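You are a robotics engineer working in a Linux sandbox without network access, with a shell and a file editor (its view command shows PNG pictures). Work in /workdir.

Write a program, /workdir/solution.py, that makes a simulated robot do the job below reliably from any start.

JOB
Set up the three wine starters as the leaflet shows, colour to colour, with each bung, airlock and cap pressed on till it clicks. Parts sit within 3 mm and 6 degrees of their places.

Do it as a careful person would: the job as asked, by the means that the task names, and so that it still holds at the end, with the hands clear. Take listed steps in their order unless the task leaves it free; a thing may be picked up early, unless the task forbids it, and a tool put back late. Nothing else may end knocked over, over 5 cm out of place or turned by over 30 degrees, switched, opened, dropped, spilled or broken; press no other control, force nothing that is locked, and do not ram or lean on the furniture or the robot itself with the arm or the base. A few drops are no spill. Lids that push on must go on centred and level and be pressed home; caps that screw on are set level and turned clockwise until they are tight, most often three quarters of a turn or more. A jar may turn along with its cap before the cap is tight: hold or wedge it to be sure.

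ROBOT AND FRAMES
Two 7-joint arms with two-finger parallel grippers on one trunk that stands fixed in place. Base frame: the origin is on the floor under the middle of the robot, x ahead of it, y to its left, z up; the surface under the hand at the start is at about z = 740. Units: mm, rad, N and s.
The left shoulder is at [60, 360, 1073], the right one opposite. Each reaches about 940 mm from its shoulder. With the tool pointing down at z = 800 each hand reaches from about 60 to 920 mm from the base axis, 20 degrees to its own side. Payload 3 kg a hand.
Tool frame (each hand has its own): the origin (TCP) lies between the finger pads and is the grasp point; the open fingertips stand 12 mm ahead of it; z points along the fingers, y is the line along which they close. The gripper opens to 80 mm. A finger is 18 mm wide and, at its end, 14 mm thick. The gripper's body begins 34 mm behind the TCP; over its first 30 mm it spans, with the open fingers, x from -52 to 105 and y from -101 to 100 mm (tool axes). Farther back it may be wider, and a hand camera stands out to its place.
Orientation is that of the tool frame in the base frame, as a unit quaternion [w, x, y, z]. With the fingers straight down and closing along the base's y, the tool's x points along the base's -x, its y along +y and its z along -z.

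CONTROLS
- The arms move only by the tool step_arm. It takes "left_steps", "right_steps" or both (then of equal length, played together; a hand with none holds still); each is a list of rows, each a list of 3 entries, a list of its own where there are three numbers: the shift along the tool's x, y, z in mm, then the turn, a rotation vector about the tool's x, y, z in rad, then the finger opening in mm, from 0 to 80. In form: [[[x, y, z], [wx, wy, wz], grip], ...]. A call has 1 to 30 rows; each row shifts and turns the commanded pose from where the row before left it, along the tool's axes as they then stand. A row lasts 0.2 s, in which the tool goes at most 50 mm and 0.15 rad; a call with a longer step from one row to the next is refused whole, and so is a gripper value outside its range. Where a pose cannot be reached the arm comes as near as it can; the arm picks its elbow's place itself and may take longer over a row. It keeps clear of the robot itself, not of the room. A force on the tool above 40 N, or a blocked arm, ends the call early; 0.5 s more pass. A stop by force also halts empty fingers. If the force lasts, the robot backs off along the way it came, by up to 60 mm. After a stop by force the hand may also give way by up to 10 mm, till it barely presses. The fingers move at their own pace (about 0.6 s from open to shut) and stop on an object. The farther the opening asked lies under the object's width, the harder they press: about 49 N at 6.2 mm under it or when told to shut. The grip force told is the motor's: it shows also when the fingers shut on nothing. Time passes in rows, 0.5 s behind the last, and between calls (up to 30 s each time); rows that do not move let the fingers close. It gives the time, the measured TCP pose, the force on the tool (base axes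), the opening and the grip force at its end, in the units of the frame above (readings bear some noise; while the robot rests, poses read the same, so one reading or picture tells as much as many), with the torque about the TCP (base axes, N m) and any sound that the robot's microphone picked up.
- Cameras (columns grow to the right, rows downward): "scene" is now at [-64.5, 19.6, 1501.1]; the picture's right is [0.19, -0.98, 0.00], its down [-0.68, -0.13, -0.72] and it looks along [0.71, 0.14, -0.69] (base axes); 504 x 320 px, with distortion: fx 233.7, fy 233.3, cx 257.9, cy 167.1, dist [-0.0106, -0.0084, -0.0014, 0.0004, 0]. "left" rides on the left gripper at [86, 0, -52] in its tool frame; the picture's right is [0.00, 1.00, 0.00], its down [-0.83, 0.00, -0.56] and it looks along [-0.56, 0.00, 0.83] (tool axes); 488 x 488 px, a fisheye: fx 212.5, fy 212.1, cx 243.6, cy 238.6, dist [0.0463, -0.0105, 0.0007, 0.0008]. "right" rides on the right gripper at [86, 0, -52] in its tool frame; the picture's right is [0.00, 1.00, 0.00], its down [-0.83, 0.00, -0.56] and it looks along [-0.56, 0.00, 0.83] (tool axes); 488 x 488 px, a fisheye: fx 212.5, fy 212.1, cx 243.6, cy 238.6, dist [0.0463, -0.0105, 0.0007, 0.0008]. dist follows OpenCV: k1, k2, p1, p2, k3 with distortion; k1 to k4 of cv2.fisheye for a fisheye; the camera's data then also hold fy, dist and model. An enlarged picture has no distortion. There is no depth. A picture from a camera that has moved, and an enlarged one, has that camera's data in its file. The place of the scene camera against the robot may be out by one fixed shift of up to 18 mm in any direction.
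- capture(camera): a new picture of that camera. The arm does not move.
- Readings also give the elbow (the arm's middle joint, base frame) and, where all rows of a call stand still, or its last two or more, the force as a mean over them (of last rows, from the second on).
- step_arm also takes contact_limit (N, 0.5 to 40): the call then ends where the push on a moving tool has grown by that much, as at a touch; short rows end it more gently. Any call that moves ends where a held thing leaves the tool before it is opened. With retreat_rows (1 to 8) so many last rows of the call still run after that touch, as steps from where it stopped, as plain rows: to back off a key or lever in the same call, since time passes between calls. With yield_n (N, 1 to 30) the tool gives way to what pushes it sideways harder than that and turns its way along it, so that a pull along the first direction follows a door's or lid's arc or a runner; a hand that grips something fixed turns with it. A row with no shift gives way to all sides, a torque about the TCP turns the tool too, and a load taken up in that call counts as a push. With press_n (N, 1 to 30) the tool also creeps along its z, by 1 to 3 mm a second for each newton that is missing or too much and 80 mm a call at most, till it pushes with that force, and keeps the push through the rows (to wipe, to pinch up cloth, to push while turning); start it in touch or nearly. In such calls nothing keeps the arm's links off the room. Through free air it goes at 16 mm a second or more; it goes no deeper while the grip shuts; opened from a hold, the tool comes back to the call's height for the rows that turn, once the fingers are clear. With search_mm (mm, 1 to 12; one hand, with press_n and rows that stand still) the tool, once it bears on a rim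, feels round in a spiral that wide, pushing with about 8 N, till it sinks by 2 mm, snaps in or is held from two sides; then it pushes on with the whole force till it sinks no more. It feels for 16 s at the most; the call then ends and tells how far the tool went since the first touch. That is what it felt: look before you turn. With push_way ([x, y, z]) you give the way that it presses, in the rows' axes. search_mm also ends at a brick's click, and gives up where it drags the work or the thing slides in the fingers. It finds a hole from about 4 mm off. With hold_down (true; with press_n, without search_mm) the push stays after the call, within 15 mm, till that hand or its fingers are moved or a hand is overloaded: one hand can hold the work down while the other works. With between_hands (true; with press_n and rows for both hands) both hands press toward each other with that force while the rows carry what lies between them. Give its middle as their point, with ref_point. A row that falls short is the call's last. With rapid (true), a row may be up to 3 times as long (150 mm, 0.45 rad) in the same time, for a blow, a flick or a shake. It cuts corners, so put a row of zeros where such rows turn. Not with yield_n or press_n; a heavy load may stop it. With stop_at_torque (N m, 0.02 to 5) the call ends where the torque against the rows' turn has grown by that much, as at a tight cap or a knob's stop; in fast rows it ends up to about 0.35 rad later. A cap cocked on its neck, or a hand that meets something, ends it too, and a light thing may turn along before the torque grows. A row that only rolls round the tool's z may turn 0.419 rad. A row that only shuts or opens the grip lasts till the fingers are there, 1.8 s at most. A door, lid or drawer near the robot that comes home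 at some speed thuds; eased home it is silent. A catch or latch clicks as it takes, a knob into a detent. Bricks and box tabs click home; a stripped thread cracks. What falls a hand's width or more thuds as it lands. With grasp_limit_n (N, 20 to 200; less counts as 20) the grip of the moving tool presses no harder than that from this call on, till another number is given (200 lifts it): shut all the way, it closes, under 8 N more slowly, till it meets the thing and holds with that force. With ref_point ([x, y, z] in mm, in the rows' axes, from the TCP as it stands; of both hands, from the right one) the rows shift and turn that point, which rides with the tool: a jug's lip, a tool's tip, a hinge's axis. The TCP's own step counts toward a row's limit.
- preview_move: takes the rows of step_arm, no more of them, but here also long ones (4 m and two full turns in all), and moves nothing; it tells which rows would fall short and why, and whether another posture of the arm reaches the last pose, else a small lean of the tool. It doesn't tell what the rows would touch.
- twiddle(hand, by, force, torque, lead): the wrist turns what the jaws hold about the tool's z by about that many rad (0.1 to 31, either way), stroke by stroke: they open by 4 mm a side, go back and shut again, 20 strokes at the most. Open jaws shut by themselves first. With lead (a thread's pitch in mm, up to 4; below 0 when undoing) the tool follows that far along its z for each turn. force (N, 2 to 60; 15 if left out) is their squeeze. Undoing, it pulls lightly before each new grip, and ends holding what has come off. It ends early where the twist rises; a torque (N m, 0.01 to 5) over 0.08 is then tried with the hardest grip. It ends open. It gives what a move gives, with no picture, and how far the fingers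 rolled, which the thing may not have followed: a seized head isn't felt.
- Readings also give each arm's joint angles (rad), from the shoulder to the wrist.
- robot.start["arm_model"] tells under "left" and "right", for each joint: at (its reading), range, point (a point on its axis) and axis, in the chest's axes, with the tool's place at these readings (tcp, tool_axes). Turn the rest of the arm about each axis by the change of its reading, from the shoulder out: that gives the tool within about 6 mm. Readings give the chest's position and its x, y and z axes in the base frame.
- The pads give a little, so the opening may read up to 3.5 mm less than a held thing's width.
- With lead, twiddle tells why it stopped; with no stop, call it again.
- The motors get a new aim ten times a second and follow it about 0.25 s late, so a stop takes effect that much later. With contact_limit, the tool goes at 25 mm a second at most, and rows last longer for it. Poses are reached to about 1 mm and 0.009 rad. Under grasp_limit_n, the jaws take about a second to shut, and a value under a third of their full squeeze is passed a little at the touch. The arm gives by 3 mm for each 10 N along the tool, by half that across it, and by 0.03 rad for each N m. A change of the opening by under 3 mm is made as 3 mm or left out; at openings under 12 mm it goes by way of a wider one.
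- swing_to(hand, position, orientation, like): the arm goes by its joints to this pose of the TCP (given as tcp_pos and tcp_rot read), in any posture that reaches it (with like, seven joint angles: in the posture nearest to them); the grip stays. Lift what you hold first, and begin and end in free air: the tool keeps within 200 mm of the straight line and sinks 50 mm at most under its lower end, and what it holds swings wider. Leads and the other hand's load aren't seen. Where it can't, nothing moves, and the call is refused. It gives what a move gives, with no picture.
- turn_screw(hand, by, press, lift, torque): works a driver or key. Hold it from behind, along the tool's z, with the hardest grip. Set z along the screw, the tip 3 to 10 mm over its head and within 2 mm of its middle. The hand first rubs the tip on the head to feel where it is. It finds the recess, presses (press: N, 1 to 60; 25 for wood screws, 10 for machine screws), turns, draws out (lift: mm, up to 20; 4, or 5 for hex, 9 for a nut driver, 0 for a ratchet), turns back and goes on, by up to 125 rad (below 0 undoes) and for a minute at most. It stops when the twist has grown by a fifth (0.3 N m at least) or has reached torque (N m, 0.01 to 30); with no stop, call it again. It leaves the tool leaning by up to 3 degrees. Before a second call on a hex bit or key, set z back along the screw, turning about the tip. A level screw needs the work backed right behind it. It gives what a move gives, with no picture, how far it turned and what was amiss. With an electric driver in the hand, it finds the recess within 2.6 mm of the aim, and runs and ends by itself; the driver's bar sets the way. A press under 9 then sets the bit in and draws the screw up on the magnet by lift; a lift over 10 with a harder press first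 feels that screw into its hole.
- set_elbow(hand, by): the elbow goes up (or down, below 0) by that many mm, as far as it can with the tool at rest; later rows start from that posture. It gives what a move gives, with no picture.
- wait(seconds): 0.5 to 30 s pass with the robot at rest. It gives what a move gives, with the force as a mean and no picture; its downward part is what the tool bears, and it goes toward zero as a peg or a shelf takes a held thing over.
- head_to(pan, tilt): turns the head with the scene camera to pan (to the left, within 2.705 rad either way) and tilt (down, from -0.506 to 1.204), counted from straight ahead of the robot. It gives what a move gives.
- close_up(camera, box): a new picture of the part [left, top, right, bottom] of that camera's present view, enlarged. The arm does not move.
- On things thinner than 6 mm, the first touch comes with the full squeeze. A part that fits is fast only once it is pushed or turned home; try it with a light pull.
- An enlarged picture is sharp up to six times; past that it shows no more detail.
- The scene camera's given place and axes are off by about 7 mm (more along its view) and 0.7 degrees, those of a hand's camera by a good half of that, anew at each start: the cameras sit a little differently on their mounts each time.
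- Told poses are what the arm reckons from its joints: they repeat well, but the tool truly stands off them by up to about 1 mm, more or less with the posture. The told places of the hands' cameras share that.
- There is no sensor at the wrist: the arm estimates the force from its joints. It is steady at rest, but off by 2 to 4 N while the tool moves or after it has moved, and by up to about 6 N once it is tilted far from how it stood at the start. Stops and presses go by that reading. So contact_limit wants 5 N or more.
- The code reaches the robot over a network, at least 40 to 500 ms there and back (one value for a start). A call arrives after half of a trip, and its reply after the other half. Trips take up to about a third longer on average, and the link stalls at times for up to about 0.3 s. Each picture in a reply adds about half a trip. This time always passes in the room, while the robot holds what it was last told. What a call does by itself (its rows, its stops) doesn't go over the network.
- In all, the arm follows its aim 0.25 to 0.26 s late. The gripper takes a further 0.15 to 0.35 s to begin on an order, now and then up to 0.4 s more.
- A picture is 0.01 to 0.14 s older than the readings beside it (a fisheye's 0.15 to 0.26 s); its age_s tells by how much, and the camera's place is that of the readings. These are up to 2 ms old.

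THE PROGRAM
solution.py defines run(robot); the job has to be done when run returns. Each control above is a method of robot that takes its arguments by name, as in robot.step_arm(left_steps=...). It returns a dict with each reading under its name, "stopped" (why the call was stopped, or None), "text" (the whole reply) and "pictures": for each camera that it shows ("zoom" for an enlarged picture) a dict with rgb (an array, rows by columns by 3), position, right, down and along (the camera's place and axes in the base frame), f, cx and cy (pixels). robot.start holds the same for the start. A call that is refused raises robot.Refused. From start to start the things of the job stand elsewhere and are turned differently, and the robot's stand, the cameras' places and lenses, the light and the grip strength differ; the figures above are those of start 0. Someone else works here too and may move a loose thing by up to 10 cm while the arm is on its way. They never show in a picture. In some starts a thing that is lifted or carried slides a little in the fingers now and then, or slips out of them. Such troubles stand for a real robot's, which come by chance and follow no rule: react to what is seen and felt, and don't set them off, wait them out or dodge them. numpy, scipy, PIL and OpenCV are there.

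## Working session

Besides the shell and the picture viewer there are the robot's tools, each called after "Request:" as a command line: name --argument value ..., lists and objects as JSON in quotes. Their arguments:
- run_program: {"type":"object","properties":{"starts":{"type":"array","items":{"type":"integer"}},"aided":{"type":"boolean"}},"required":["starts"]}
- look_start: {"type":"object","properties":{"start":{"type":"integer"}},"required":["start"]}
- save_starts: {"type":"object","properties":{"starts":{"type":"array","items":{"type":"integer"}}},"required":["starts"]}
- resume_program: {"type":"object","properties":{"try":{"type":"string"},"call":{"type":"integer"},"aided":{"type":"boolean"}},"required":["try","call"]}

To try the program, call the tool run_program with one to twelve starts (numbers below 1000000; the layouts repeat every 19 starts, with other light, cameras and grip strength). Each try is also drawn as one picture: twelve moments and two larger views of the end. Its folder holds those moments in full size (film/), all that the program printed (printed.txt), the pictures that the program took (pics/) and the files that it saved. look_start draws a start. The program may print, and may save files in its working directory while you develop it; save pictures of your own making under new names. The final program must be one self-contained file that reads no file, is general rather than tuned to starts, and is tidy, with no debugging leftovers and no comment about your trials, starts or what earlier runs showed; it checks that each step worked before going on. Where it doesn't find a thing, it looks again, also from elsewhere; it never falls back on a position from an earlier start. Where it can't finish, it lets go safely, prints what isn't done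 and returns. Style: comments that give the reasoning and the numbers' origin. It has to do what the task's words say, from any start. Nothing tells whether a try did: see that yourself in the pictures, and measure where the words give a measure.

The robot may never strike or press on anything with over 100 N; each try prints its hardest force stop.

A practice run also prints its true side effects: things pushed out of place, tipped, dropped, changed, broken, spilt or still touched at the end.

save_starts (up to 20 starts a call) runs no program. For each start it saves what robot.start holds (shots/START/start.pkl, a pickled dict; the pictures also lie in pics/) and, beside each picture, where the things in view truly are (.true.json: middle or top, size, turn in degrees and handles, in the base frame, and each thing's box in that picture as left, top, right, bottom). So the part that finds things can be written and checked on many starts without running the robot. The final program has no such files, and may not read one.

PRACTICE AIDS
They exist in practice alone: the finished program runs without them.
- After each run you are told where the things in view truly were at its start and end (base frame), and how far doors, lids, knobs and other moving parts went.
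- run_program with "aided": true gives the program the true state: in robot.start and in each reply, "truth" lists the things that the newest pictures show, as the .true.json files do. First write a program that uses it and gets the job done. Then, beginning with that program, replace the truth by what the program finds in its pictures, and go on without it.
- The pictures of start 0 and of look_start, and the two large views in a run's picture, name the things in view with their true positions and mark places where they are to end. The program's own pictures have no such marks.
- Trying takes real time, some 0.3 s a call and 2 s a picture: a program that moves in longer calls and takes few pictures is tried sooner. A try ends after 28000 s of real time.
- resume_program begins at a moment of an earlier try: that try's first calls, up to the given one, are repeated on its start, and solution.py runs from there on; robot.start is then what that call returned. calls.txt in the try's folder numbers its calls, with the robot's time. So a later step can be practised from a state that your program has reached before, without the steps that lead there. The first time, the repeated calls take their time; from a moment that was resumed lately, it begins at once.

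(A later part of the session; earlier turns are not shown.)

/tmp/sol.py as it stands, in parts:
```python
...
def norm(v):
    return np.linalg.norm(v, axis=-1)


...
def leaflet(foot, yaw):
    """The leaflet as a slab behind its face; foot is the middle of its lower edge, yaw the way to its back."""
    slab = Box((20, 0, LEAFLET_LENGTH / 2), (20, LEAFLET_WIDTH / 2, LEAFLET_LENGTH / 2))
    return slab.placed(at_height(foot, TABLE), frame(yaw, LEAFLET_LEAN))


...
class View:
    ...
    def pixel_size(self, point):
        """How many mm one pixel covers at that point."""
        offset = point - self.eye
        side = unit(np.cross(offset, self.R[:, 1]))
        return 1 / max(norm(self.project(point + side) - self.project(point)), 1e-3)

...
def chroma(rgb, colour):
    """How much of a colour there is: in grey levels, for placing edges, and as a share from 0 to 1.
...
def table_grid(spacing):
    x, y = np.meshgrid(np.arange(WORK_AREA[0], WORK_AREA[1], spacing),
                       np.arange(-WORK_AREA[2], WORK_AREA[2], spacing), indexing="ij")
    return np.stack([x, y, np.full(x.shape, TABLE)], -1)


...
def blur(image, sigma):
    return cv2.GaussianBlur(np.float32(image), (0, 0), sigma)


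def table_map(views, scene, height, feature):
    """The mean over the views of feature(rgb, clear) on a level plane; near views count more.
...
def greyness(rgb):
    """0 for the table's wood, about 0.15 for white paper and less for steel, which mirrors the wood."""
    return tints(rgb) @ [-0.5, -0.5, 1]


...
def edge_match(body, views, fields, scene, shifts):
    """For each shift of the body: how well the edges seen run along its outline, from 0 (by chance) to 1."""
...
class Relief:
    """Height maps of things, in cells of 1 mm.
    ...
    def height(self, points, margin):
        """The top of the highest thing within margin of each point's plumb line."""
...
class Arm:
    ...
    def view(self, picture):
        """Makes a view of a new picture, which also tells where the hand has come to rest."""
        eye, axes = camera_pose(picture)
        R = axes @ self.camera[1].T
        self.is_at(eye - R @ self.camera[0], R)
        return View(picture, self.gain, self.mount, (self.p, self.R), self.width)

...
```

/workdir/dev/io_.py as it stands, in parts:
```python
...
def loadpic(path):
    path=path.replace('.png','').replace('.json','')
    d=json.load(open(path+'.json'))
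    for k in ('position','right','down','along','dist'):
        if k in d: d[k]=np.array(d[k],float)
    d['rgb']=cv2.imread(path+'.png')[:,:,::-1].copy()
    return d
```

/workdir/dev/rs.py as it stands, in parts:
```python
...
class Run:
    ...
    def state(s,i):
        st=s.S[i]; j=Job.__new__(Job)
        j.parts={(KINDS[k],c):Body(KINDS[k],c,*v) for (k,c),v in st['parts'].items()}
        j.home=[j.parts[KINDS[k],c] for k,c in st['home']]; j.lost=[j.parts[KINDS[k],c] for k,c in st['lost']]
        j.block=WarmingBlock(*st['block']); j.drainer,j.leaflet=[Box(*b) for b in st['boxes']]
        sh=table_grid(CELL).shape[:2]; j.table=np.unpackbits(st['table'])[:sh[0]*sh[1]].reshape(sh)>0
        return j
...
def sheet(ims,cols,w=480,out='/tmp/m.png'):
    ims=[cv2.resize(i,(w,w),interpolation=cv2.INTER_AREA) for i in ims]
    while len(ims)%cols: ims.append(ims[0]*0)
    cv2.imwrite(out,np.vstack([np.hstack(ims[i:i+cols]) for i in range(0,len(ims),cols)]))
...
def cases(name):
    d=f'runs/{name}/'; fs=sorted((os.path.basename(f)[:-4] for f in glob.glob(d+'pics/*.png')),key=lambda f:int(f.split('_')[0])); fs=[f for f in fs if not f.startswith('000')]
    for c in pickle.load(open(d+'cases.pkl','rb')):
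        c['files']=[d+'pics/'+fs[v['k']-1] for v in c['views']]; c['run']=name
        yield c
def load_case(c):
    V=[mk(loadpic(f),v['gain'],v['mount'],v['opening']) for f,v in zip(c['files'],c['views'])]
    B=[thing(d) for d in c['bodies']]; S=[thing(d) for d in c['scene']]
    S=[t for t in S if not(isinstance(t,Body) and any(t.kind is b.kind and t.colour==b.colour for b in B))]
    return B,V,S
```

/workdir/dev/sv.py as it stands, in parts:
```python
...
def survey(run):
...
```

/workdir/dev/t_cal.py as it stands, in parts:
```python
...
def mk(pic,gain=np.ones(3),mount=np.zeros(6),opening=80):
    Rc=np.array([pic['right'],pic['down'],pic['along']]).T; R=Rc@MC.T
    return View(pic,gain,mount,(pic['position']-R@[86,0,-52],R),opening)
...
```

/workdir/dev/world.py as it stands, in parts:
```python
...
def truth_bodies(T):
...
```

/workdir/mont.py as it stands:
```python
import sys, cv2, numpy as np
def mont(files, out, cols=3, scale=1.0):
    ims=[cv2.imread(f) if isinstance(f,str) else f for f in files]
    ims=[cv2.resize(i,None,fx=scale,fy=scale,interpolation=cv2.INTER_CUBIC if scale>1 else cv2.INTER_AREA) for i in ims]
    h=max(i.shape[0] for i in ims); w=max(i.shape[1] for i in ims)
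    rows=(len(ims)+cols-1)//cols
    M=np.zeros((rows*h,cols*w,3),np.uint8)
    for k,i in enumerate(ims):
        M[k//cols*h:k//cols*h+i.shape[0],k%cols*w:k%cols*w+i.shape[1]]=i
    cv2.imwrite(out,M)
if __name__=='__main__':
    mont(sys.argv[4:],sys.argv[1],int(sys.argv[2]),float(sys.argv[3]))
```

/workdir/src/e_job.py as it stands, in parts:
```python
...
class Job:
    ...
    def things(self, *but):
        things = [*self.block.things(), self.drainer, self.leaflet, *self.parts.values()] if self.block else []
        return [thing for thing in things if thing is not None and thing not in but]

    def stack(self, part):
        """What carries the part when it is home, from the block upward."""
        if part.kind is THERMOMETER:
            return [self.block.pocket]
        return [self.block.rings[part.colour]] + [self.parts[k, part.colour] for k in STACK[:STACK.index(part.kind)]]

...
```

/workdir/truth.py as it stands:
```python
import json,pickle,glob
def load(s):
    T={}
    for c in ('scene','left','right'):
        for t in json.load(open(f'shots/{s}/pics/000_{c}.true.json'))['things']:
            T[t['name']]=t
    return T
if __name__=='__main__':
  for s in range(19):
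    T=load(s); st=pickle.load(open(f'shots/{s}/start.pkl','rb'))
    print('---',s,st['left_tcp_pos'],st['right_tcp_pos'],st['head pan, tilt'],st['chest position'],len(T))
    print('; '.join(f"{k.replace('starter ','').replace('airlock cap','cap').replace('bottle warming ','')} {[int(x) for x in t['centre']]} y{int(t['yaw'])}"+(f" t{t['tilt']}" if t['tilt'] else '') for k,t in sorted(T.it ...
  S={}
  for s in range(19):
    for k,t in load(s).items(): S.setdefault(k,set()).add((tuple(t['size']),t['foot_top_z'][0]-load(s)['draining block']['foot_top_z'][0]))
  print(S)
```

View /tmp/m.png

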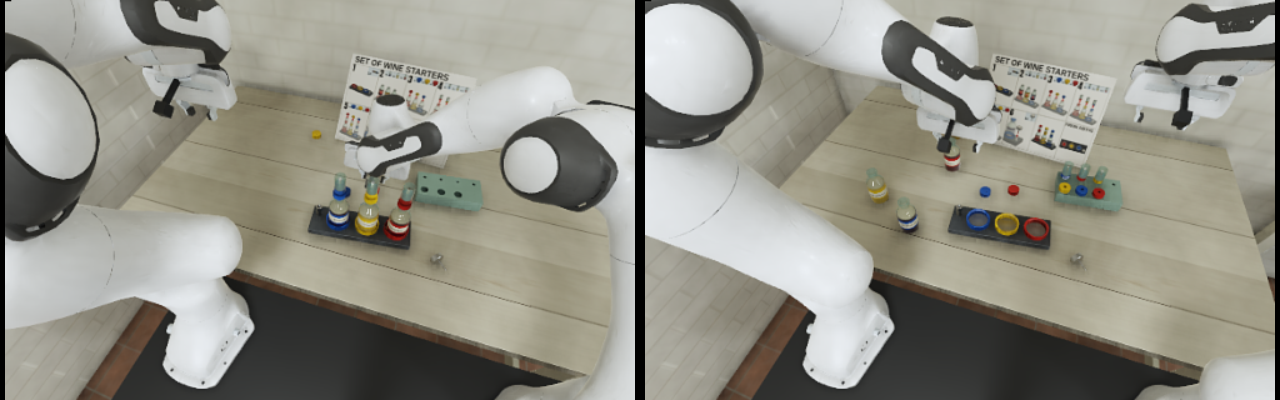

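```bash
cd /workdir; cat dev/world.py; cat dev/t_plan2.py; cat > /tmp/a.py <<'E'
exec(open('dev/rs.py').read())
R=Run('019_start4'); j=R.state(0)
print(j.leaflet.middle,np.degrees(np.arctan2(j.leaflet.R[1,0],j.leaflet.R[0,0])),j.drainer.middle)
import json
t=json.load(open(glob.glob('shots/4/pics/*scene.true.json')[0]))
for x in (t if isinstance(t,list) else t['things']):
    if x['name'] in('leaflet','draining block'): print(x)
E
python3 /tmp/a.py; python3 -c "
import cv2,numpy as np
a=cv2.imread('/workdir/runs/019_start4/film/00_0s.png'); cv2.imwrite('/tmp/m.png',a)"
```

```text
import sys,pickle,json,glob,time; sys.path[:0]=['dev','.']
from truth import load
NAMES={'damson':'red','elderflower':'yellow','bilberry':'blue'}
def truth_bodies(T):
    parts={}; other={}
    for n,t in T.items():
        c=np.array(t['centre'],float); w=n.split(); col=NAMES.get(w[0],w[0]); yaw=np.radians(t['yaw'])
        kind={'bottle':BOTTLE,'bung':BUNG,'airlock':AIRLOCK,'cap':CAP,'thermometer':THERMOMETER}.get(w[-1])
        if kind:
            b=Body(kind,None if kind is THERMOMETER else col,c,frame(yaw,np.radians(t['tilt']))); b.p=c-b.axis*kind.height/2; parts[kind.name,b.colour]=b
        elif n=='bottle warming block':
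            other['block']=WarmingBlock(at_height(c,764)-20*frame(yaw)[:,0],yaw)
        elif n=='draining block': other['drainer']=Box(c,(100,50,20),frame(yaw))
        elif n=='leaflet': other['leaflet']=leaflet(c-96*frame(yaw+np.pi/2)[:,0],yaw+np.pi/2)
    return parts,other
def all_truth(s):
    T=load(s)
    if 'leaflet' not in T:
        for s2 in (s%19,s%19+19):
            T2=load(s2)
            if 'leaflet' in T2: T['leaflet']=T2['leaflet']
    return T
exec(open('dev/t_plan.py').read().split('for s in map')[0])
np.set_printoptions(linewidth=200,precision=1,suppress=True)
def show(c): return ' '.join(f'{np.degrees(a):.0f}:{x:.1f}' for a,x in zip(SLANTS,c) if np.isfinite(x))
for s in map(int,sys.argv[1:]):
    st=pickle.load(open(f'shots/{s}/start.pkl','rb')); arms=[A(st,'left'),A(st,'right')]
    T=all_truth(s); parts,o=truth_bodies(T); block=o['block']
    if 'leaflet' not in o:
        far=max(b.p[0]+b.kind.radius for b in parts.values()); o['leaflet']=leaflet([max(far+20,780),100,0],0.)
    part=parts.pop(('thermometer',None))
    for b in parts.values(): g=goal_of(b,block); b.p=g.p
    rel=Relief([*block.things(),o['drainer'],o['leaflet'],*parts.values()]); goal=goal_of(part,block)
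    print('---',s,goal.p)
    for a in arms: print(' goal',a.side,show(rate_grips(a.linkage,[goal],grip_heights(goal),rel)[0][0]))
    for side in (np.pi/2,-np.pi/2):
        t=T['dial thermometer']; part.R=frame(np.radians(t['yaw'])+side,np.radians(t['tilt'])); part.p=np.array(t['centre'])-24*part.axis
        for a in arms: print(' take',part.axis,a.side,show(rate_grips(a.linkage,[part],grip_heights(part),rel)[0][0]))
[672.07 272.52 863.34] -1.0 [ 504.33 -137.28  760.  ]
{'name': 'draining block', 'centre': [506.0, -139.0, 760.0], 'size': [200.0, 100.0, 40.0], 'yaw': -95.0, 'tilt': 0, 'foot_top_z': [740.0, 780.0], 'box': [314, 177, 378, 222]}
```

View /tmp/m.png

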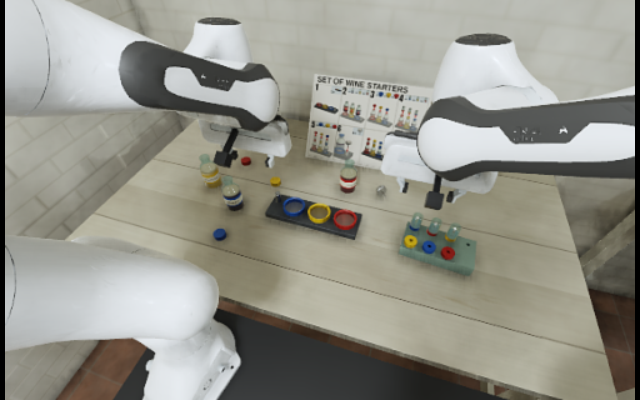

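```bash
cd /workdir; cat dev/sv.py; cat > dev/sv2.py <<'E'
exec(open('dev/rs.py').read())
def survey_views(name):
    R=Run(name); st=R.S[0]; out=[]
    calls=[l.split() for l in open(R.d+'calls.txt')]
    npic=sum(c[-1] in('capture','close_up') for c in calls if c[0].isdigit() and int(c[0])<=st['n'])
    fs=sorted(R.files,key=lambda f:int(f.split('_')[0]))
    fs=[f for f in fs if f.startswith('000') and 'scene' not in f]+[f for f in fs if not f.startswith('000')][:npic]
    for f in fs:
        a=st['arms']['right' in f]; out.append(mk(loadpic(R.d+'pics/'+f),a['gain'],a['mount'],80))
    return R.state(0),out
RUNS=['018_start5','018_start8']+[f'019_start{s}' for s in (1,2,3,4,16)]
E
cat > /tmp/a.py <<'E'
exec(open('dev/sv2.py').read())
ims=[]
for r in RUNS[:6]:
    j,V=survey_views(r); scene=j.things(j.leaflet,j.parts[THERMOMETER,None])
    grey=table_map(V,scene,0,lambda rgb,_:np.clip(greyness(rgb),-0.05,0.2))
    im=cv2.cvtColor(np.uint8((grey+0.05)/0.25*255),cv2.COLOR_GRAY2BGR)
    c=j.leaflet.middle-j.leaflet.R@[20,0,148.5]
    for s in(-1,1):
        q=c+s*210*j.leaflet.R[:,1]; cv2.circle(im,(int((q[1]+800)/3),int((q[0]-200)/3)),3,(0,0,255),-1)
    ims.append(im[::-1,::-1]); print(r,len(V),c.round())
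cv2.imwrite('/tmp/m.png',np.vstack([np.hstack(ims[i:i+3]) for i in(0,3)]))
E
python3 /tmp/a.py
```

```text
import sys,os; sys.path[:0]=['dev','.']
exec(open('dev/t_cal.py').read().split("if __name__")[0]); exec(open('src/c_plan.py').read()+open('dev/world.py').read())
from mont import mont
np.set_printoptions(linewidth=200,precision=2,suppress=True)
RUNS=['009_start8','009_start5','010_start22','010_start36','010_start16','010_start20']
def survey(run):
    d=f'runs/{run}/pics/'; fs=sorted(os.path.basename(f)[:-4] for f in glob.glob(d+'*.png') if 'scene' not in f)
    cache=f'/tmp/cal_{run}.pkl'; V={}
    g={s:white_balance(mk(loadpic(d+'000_'+s))) for s in ('left','right')}
    for f in fs: V[f]=mk(loadpic(d+f),g['left' if 'left' in f else 'right'])
    L=[V[f] for f in fs if 'left' in f]; R=[V[f] for f in fs if 'right' in f]; Z=[V[f] for f in fs if 'zoom' in f]
    if not os.path.exists(cache):
        blk=find_block(L[:2]+R[:2]); ms=[]
        for W in (L[2:6],R[2:6]): ms.append(fit_block(blk,W,[],calibrate=True)[2])
        pickle.dump((ms,blk.p,blk.yaw),open(cache,'wb'))
    ms,p,yaw=pickle.load(open(cache,'rb'))
    for v in L: v.remount(ms[0])
    for v in R+Z: v.remount(ms[1])
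    T=all_truth(int(run.split('start')[1]))
    return L[:6]+R[:6],R[6:],Z,WarmingBlock(p,yaw),T
018_start5 12 [779.  70. 740.]
018_start8 12 [815. 121. 740.]
019_start1 12 [860. -17. 740.]
019_start2 12 [791.  85. 740.]
019_start3 12 [815.  61. 740.]
019_start4 12 [587. 274. 740.]
```

View /tmp/m.png

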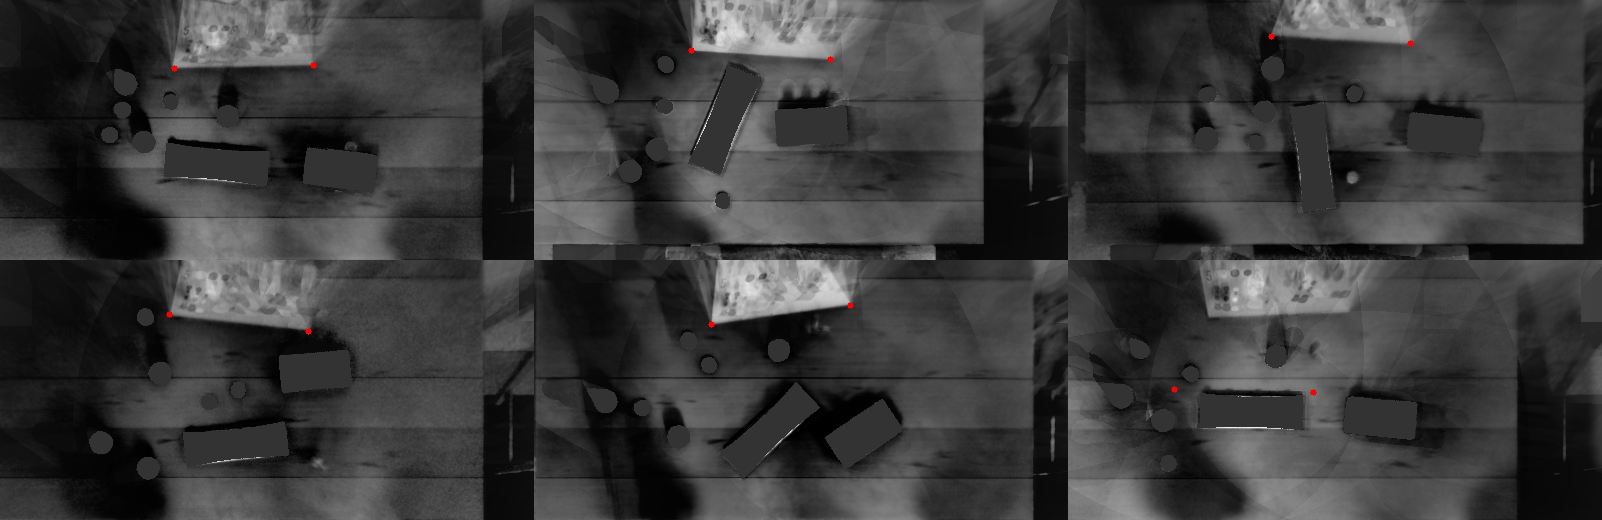

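```bash
cd /workdir; cat > /tmp/a.py <<'E'
exec(open('dev/sv2.py').read())
exec('def survey(run):'+open('dev/sv.py').read().split('def survey(run):')[1])
G=[]
for r in RUNS:
    j,V=survey_views(r); scene=j.things(j.leaflet,j.parts[THERMOMETER,None])
    G.append((r,table_map(V,scene,0,lambda rgb,_:np.clip(greyness(rgb),-0.05,0.2)),table_map(V,scene,0,lambda rgb,_:np.clip(greyness(rgb),0.0,0.2)),Relief(scene).height(table_grid(CELL),1)>TABLE,j.block.p[0]))
for r in ['009_start8','009_start5','010_start22','010_start36','010_start16','010_start20']:
    V,_,_,blk,T=survey(r); parts,o=truth_bodies(T); parts.pop(('thermometer',None),None); scene=[*blk.things(),o['drainer'],*parts.values()]
    G.append((r,table_map(V,scene,0,lambda rgb,_:np.clip(greyness(rgb),-0.05,0.2)),table_map(V,scene,0,lambda rgb,_:np.clip(greyness(rgb),0.0,0.2)),Relief(scene).height(table_grid(CELL),1)>TABLE,blk.p[0]))
pickle.dump(G,open('/tmp/G.pkl','wb'))
E
python3 /tmp/a.py; cat > /tmp/b.py <<'E'
exec(open('dev/sv2.py').read())
G=pickle.load(open('/tmp/G.pkl','rb')); grid=table_grid(CELL)
back, aside = np.meshgrid(np.arange(-55, 56) * CELL, np.arange(-105, 106) * CELL, indexing="ij")
for r,g0,g1,occ,beyond in G:
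    out=[]
    for g,wa in ((g0,0),(g1,0),(g1,1)):
        best=np.full(g.shape,-1.); by=best*0
        for yaw in np.radians(np.arange(-30,31,2.)):
            u, v = back * np.cos(yaw) + aside * np.sin(yaw), np.abs(aside * np.cos(yaw) - back * np.sin(yaw))
            k = np.sign(u) * (np.abs(u) < 12) * np.where(v < 210, 1, -1 * (v < 300))/(12*420/9)
            k=k+wa*np.sign(u)*(np.abs(u)<80)*(v<210)/(80*420/9)
            s=cv2.filter2D(g,-1,np.float32(k),borderType=cv2.BORDER_REPLICATE)*(grid[...,0]>beyond)
            by=np.where(s>best,yaw,by); best=np.maximum(best,s)
        i=best.argmax(); p=grid.reshape(-1,3)[i]; far=(abs(grid[...,0]-p[0])>90)|(abs(grid[...,1]-p[1])>200)
        out.append(f'{p[:2]} {np.degrees(by.ravel()[i]):.0f} {best.max():.3f}/{best[far].max():.3f}')
    print(r,*out,sep=' | ')
E
python3 /tmp/b.py
```

```text
018_start5 | [779.  70.] 2 0.068/0.050 | [779.  70.] 2 0.056/0.025 | [779.  70.] 2 0.124/0.066
018_start8 | [815. 121.] -4 0.079/0.032 | [815. 121.] -4 0.072/0.031 | [815. 121.] -4 0.157/0.084
019_start1 | [860. -17.] -4 0.061/0.028 | [860. -20.] -4 0.051/0.021 | [860. -20.] -4 0.121/0.058
019_start2 | [791.  82.] -6 0.075/0.036 | [791.  79.] -6 0.056/0.025 | [791.  79.] -6 0.129/0.065
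019_start3 | [815.  61.] 8 0.110/0.046 | [818.  55.] 8 0.088/0.037 | [818.  55.] 8 0.200/0.100
019_start4 | [587. 217.] -2 0.056/0.055 | [815. 169.] 2 0.046/0.040 | [815. 169.] 2 0.102/0.081
019_start16 | [ 857. -191.] -4 0.065/0.029 | [ 857. -194.] -4 0.054/0.023 | [ 857. -194.] -4 0.119/0.058
009_start8 | [812. 115.] -4 0.079/0.034 | [815. 121.] -4 0.074/0.033 | [815. 121.] -4 0.158/0.088
009_start5 | [779.  70.] 2 0.070/0.048 | [779.  70.] 2 0.058/0.026 | [779.  70.] 2 0.130/0.067
010_start22 | [818.  58.] 8 0.099/0.041 | [818.  61.] 8 0.083/0.035 | [818.  61.] 8 0.190/0.094
010_start36 | [821.  28.] -2 0.084/0.036 | [824.  31.] -2 0.073/0.032 | [824.  31.] -2 0.167/0.089
010_start16 | [ 857. -191.] -4 0.065/0.029 | [ 857. -194.] -4 0.054/0.024 | [ 857. -197.] -4 0.119/0.060
010_start20 | [860. -20.] -4 0.053/0.022 | [863. -20.] -4 0.043/0.018 | [863. -20.] -4 0.103/0.049
```

```bash
cd /workdir; cat > /tmp/a.py <<'E'
exec(open('dev/sv2.py').read())
def ef(view,colour,spot,mm):
    if colour is None: image,faint=np.log(view.rgb+20),0.015
    else: image,faint=np.maximum(chroma(view.rgb,colour)[0]/(view.rgb.max(-1)+8),0)[...,None],0.02
    sg=max(1.0,mm/view.pixel_size(spot))
    dy,dx=np.gradient(sg*blur(image,sg).reshape(image.shape),axis=(0,1))
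    xx,xy,yy=(dx*dx).sum(-1),(dx*dy).sum(-1),(dy*dy).sum(-1)
    return np.float32(np.stack([xx-yy,2*xy],-1)/(xx+yy+faint**2)[...,None])
from collections import defaultdict
res=defaultdict(list); seen=defaultdict(int)
for r in RUNS:
    if r.endswith('t4'): continue
    for c in cases(r):
        if c['what']!='is' or not c['truth']: continue
        who=c['by'][1] if c['by'][0]=='is_gone' else c['by'][0]
        key=(r,c['bodies'][0][:2],who,c['by'][2]); seen[key]+=1
        if seen[key]>2: continue
        B,V,S=load_case(c); b=B[0]; ok=norm(b.middle-c['truth']['centre'])<6
        sh=np.array([(0,0,0)]+[(d*np.cos(a),d*np.sin(a),0) for d in(8,15,30) for a in np.arange(8)*np.pi/4+0.3])
        row=[]
        for mm in (0,0.4,0.7,1.0):
            m=edge_match(b,V,[ef(v,b.colour,b.middle,mm) for v in V],S,sh); row+= [m[0],m[1:9].max(),m[9:].max()]
        res[b.kind.name,who,ok].append(row)
for k,v in sorted(res.items()):
    v=np.array(v); print(k,len(v),*[f'{v[:,i].min():.2f}/{np.median(v[:,i]):.2f}/{v[:,i].max():.2f} n{v[:,i+1].max():.2f},{v[:,i+2].max():.2f}' for i in(0,3,6,9)],sep=' | ')
E
python3 /tmp/a.py
```

```text
('airlock', 'aim', np.True_) | 16 | 0.37/0.48/0.54 n0.15,0.12 | 0.39/0.49/0.54 n0.16,0.13 | 0.41/0.49/0.54 n0.20,0.14 | 0.38/0.48/0.54 n0.21,0.16
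('airlock', 'confirm', np.True_) | 14 | 0.37/0.46/0.48 n0.24,0.26 | 0.39/0.47/0.49 n0.35,0.31 | 0.38/0.47/0.49 n0.38,0.36 | 0.36/0.47/0.49 n0.36,0.37
('airlock', 'put', np.True_) | 6 | 0.01/0.01/0.06 n0.09,0.04 | -0.01/0.01/0.07 n0.11,0.04 | -0.02/-0.00/0.07 n0.11,0.05 | -0.04/-0.02/0.06 n0.10,0.05
('airlock', 'take', np.True_) | 12 | 0.40/0.44/0.47 n0.29,0.24 | 0.40/0.44/0.48 n0.36,0.24 | 0.39/0.44/0.48 n0.35,0.28 | 0.37/0.44/0.48 n0.34,0.32
('bottle', 'aim', np.True_) | 16 | 0.42/0.56/0.64 n0.33,0.36 | 0.42/0.56/0.64 n0.34,0.36 | 0.41/0.55/0.63 n0.43,0.39 | 0.40/0.52/0.62 n0.43,0.43
('bottle', 'confirm', np.True_) | 32 | 0.32/0.46/0.67 n0.38,0.36 | 0.32/0.45/0.68 n0.41,0.37 | 0.30/0.45/0.68 n0.48,0.43 | 0.28/0.44/0.69 n0.55,0.48
('bottle', 'locate', np.False_) | 2 | 0.07/0.10/0.12 n0.09,0.09 | 0.08/0.10/0.13 n0.10,0.10 | 0.08/0.12/0.15 n0.14,0.14 | 0.09/0.13/0.16 n0.16,0.17
('bottle', 'put', np.True_) | 6 | 0.53/0.63/0.64 n0.33,0.32 | 0.54/0.63/0.64 n0.37,0.36 | 0.54/0.61/0.65 n0.48,0.44 | 0.54/0.59/0.64 n0.56,0.49
('bottle', 'take', np.True_) | 12 | 0.23/0.41/0.48 n0.24,0.30 | 0.23/0.41/0.48 n0.24,0.30 | 0.23/0.39/0.47 n0.35,0.31 | 0.23/0.36/0.46 n0.43,0.35
('bung', 'aim', np.False_) | 1 | 0.62/0.62/0.62 n0.08,0.04 | 0.64/0.64/0.64 n0.10,0.05 | 0.66/0.66/0.66 n0.13,0.08 | 0.66/0.66/0.66 n0.16,0.08
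('bung', 'aim', np.True_) | 20 | 0.56/0.62/0.64 n0.13,0.08 | 0.63/0.64/0.66 n0.16,0.10 | 0.65/0.66/0.67 n0.22,0.12 | 0.65/0.67/0.68 n0.27,0.17
('bung', 'confirm', np.True_) | 24 | 0.46/0.65/0.67 n0.07,0.04 | 0.57/0.68/0.69 n0.14,0.08 | 0.57/0.69/0.69 n0.19,0.11 | 0.57/0.69/0.70 n0.22,0.12
('bung', 'put', np.True_) | 6 | 0.62/0.65/0.67 n0.04,0.06 | 0.68/0.69/0.69 n0.11,0.12 | 0.68/0.69/0.70 n0.15,0.14 | 0.68/0.69/0.70 n0.18,0.14
('bung', 'take', np.True_) | 10 | 0.57/0.65/0.68 n0.15,0.08 | 0.59/0.67/0.69 n0.15,0.08 | 0.59/0.68/0.70 n0.17,0.09 | 0.59/0.69/0.70 n0.22,0.10
('cap', 'aim', np.True_) | 14 | 0.27/0.50/0.57 n0.09,0.06 | 0.32/0.56/0.61 n0.14,0.08 | 0.33/0.58/0.63 n0.20,0.10 | 0.34/0.59/0.64 n0.26,0.14
('cap', 'confirm', np.False_) | 1 | 0.00/0.00/0.00 n0.00,0.00 | 0.00/0.00/0.00 n0.00,0.00 | 0.00/0.00/0.00 n0.00,0.00 | 0.00/0.00/0.00 n0.00,0.00
('cap', 'confirm', np.True_) | 23 | 0.18/0.43/0.67 n0.07,0.04 | 0.35/0.67/0.70 n0.15,0.11 | 0.53/0.69/0.70 n0.23,0.15 | 0.60/0.69/0.70 n0.28,0.22
('cap', 'locate', np.False_) | 2 | 0.00/0.02/0.05 n0.02,0.03 | 0.00/0.02/0.05 n0.02,0.03 | 0.00/0.02/0.05 n0.02,0.03 | 0.00/0.02/0.04 n0.03,0.04
('cap', 'locate', np.True_) | 11 | 0.60/0.78/0.80 n0.18,0.11 | 0.61/0.78/0.80 n0.18,0.11 | 0.75/0.80/0.81 n0.21,0.13 | 0.79/0.81/0.82 n0.26,0.14
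('cap', 'put', np.True_) | 6 | 0.34/0.55/0.62 n0.06,0.03 | 0.65/0.69/0.69 n0.13,0.06 | 0.66/0.69/0.69 n0.19,0.10 | 0.66/0.69/0.70 n0.24,0.12
('cap', 'take', np.True_) | 12 | 0.30/0.50/0.63 n0.20,0.08 | 0.43/0.63/0.68 n0.20,0.08 | 0.53/0.67/0.69 n0.29,0.10 | 0.58/0.68/0.69 n0.40,0.13
('thermometer', 'aim', np.True_) | 2 | 0.31/0.35/0.39 n0.18,0.11 | 0.31/0.34/0.38 n0.25,0.20 | 0.30/0.33/0.35 n0.32,0.26 | 0.27/0.32/0.36 n0.38,0.33
('thermometer', 'locate', np.True_) | 3 | 0.35/0.53/0.56 n0.17,0.10 | 0.35/0.53/0.56 n0.17,0.10 | 0.37/0.53/0.55 n0.18,0.11 | 0.35/0.49/0.51 n0.19,0.11
('thermometer', 'put', np.True_) | 1 | 0.46/0.46/0.46 n0.17,0.18 | 0.47/0.47/0.47 n0.26,0.23 | 0.44/0.44/0.44 n0.31,0.29 | 0.39/0.39/0.39 n0.36,0.37
('thermometer', 'take', np.True_) | 2 | 0.40/0.49/0.58 n0.22,0.22 | 0.40/0.48/0.57 n0.22,0.22 | 0.39/0.45/0.52 n0.22,0.26 | 0.38/0.43/0.48 n0.23,0.28
```

```bash
cd /workdir; awk '/===== yellow bottle/{f=1} f' runs/019_start16/log.txt | grep -v "  fit " | cut -c1-150 | sed 's/  */ /g' | head -14; cat > /tmp/a.py <<'E'
exec(open('dev/sv2.py').read())
ims=[]
for c in cases('019_start16'):
    if c['what']=='is' and c['by'][0]=='locate':
        print(c['n'],c['files'][0][-12:],c['bodies'][0][2].round(),c['truth'])
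        ims+=[cv2.imread(f+'.png') for f in c['files']]
sheet(ims[:8],4,400)
E
python3 /tmp/a.py | head -4
```

```text
 51 118.6 ===== yellow bottle
 51 118.6 plan 0.0 left slant 0 h 113.0 w 32 spins [0. 0.] to [569. 19. 764.] 0.0 cpu 0.5
 53 125.9 swing left from [-0.429, 0.03, 1.054, 1.997, 0.157, 1.216, -2.056] to [-0.086, 0.019, 0.705, 1.995, 0.171, 1.22, -2.066]
 57 133.8 is_there yellow bottle 0.44 True 
 61 140.5 is_there yellow bottle 0.46 True 
 62 144.4 taken [779.4 269.2 800. ] lean 0.0 err [ 0.4 -0.8 -0. ] tilt 0 age 0 w 31.9
 63 146.2 [step_arm lim=None] stop=the held thing left the heard=None F=[0.4, -2.4, 1.3] z=969.0 w=0.0
 63 146.2 put TROUBLE the left hand did not get there: stopped in row 4 (left hand): the held thing left the tool; the commanded pose is now the mea
 63 146.2 {'left_tcp_pos': [780.0, 269.9, 969.0], 'left_tcp_rot': [0.002, -0.003, 1.0, 0.0], 'left_joint angles': [0.035, 0.653, 0.12, 1.388, -0
stopped in row 4 (left hand): the held thing left the tool; the commanded pose is now the measured one
 72 163.6 is_there yellow bottle 0.12 False 
 80 183.9 is_there yellow bottle 0.07 False 
 88 204.2 is_there yellow bottle 0.1 False 
 96 224.8 is_there yellow bottle 0.1 False 
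72 ics/087_zoom [762. 299. 740.] {'name': 'elderflower starter bottle', 'centre': [792.0, 351.0, 767.0], 'size': [56.0, 56.0, 120.0], 'yaw': 163.0, 'tilt': 91, 'foot_top_z': [731.0, 803.0], 'n': 72}
80 ics/097_zoom [769. 298. 740.] {'name': 'elderflower starter bottle', 'centre': [792.0, 351.0, 767.0], 'size': [56.0, 56.0, 120.0], 'yaw': 163.0, 'tilt': 91, 'foot_top_z': [731.0, 803.0], 'n': 80}
88 ics/107_zoom [762. 322. 740.] {'name': 'elderflower starter bottle', 'centre': [792.0, 351.0, 767.0], 'size': [56.0, 56.0, 120.0], 'yaw': 163.0, 'tilt': 91, 'foot_top_z': [731.0, 803.0], 'n': 88}
96 ics/117_zoom [756. 325. 740.] {'name': 'elderflower starter bottle', 'centre': [792.0, 351.0, 767.0], 'size': [56.0, 56.0, 120.0], 'yaw': 163.0, 'tilt': 91, 'foot_top_z': [731.0, 803.0], 'n': 96}
```

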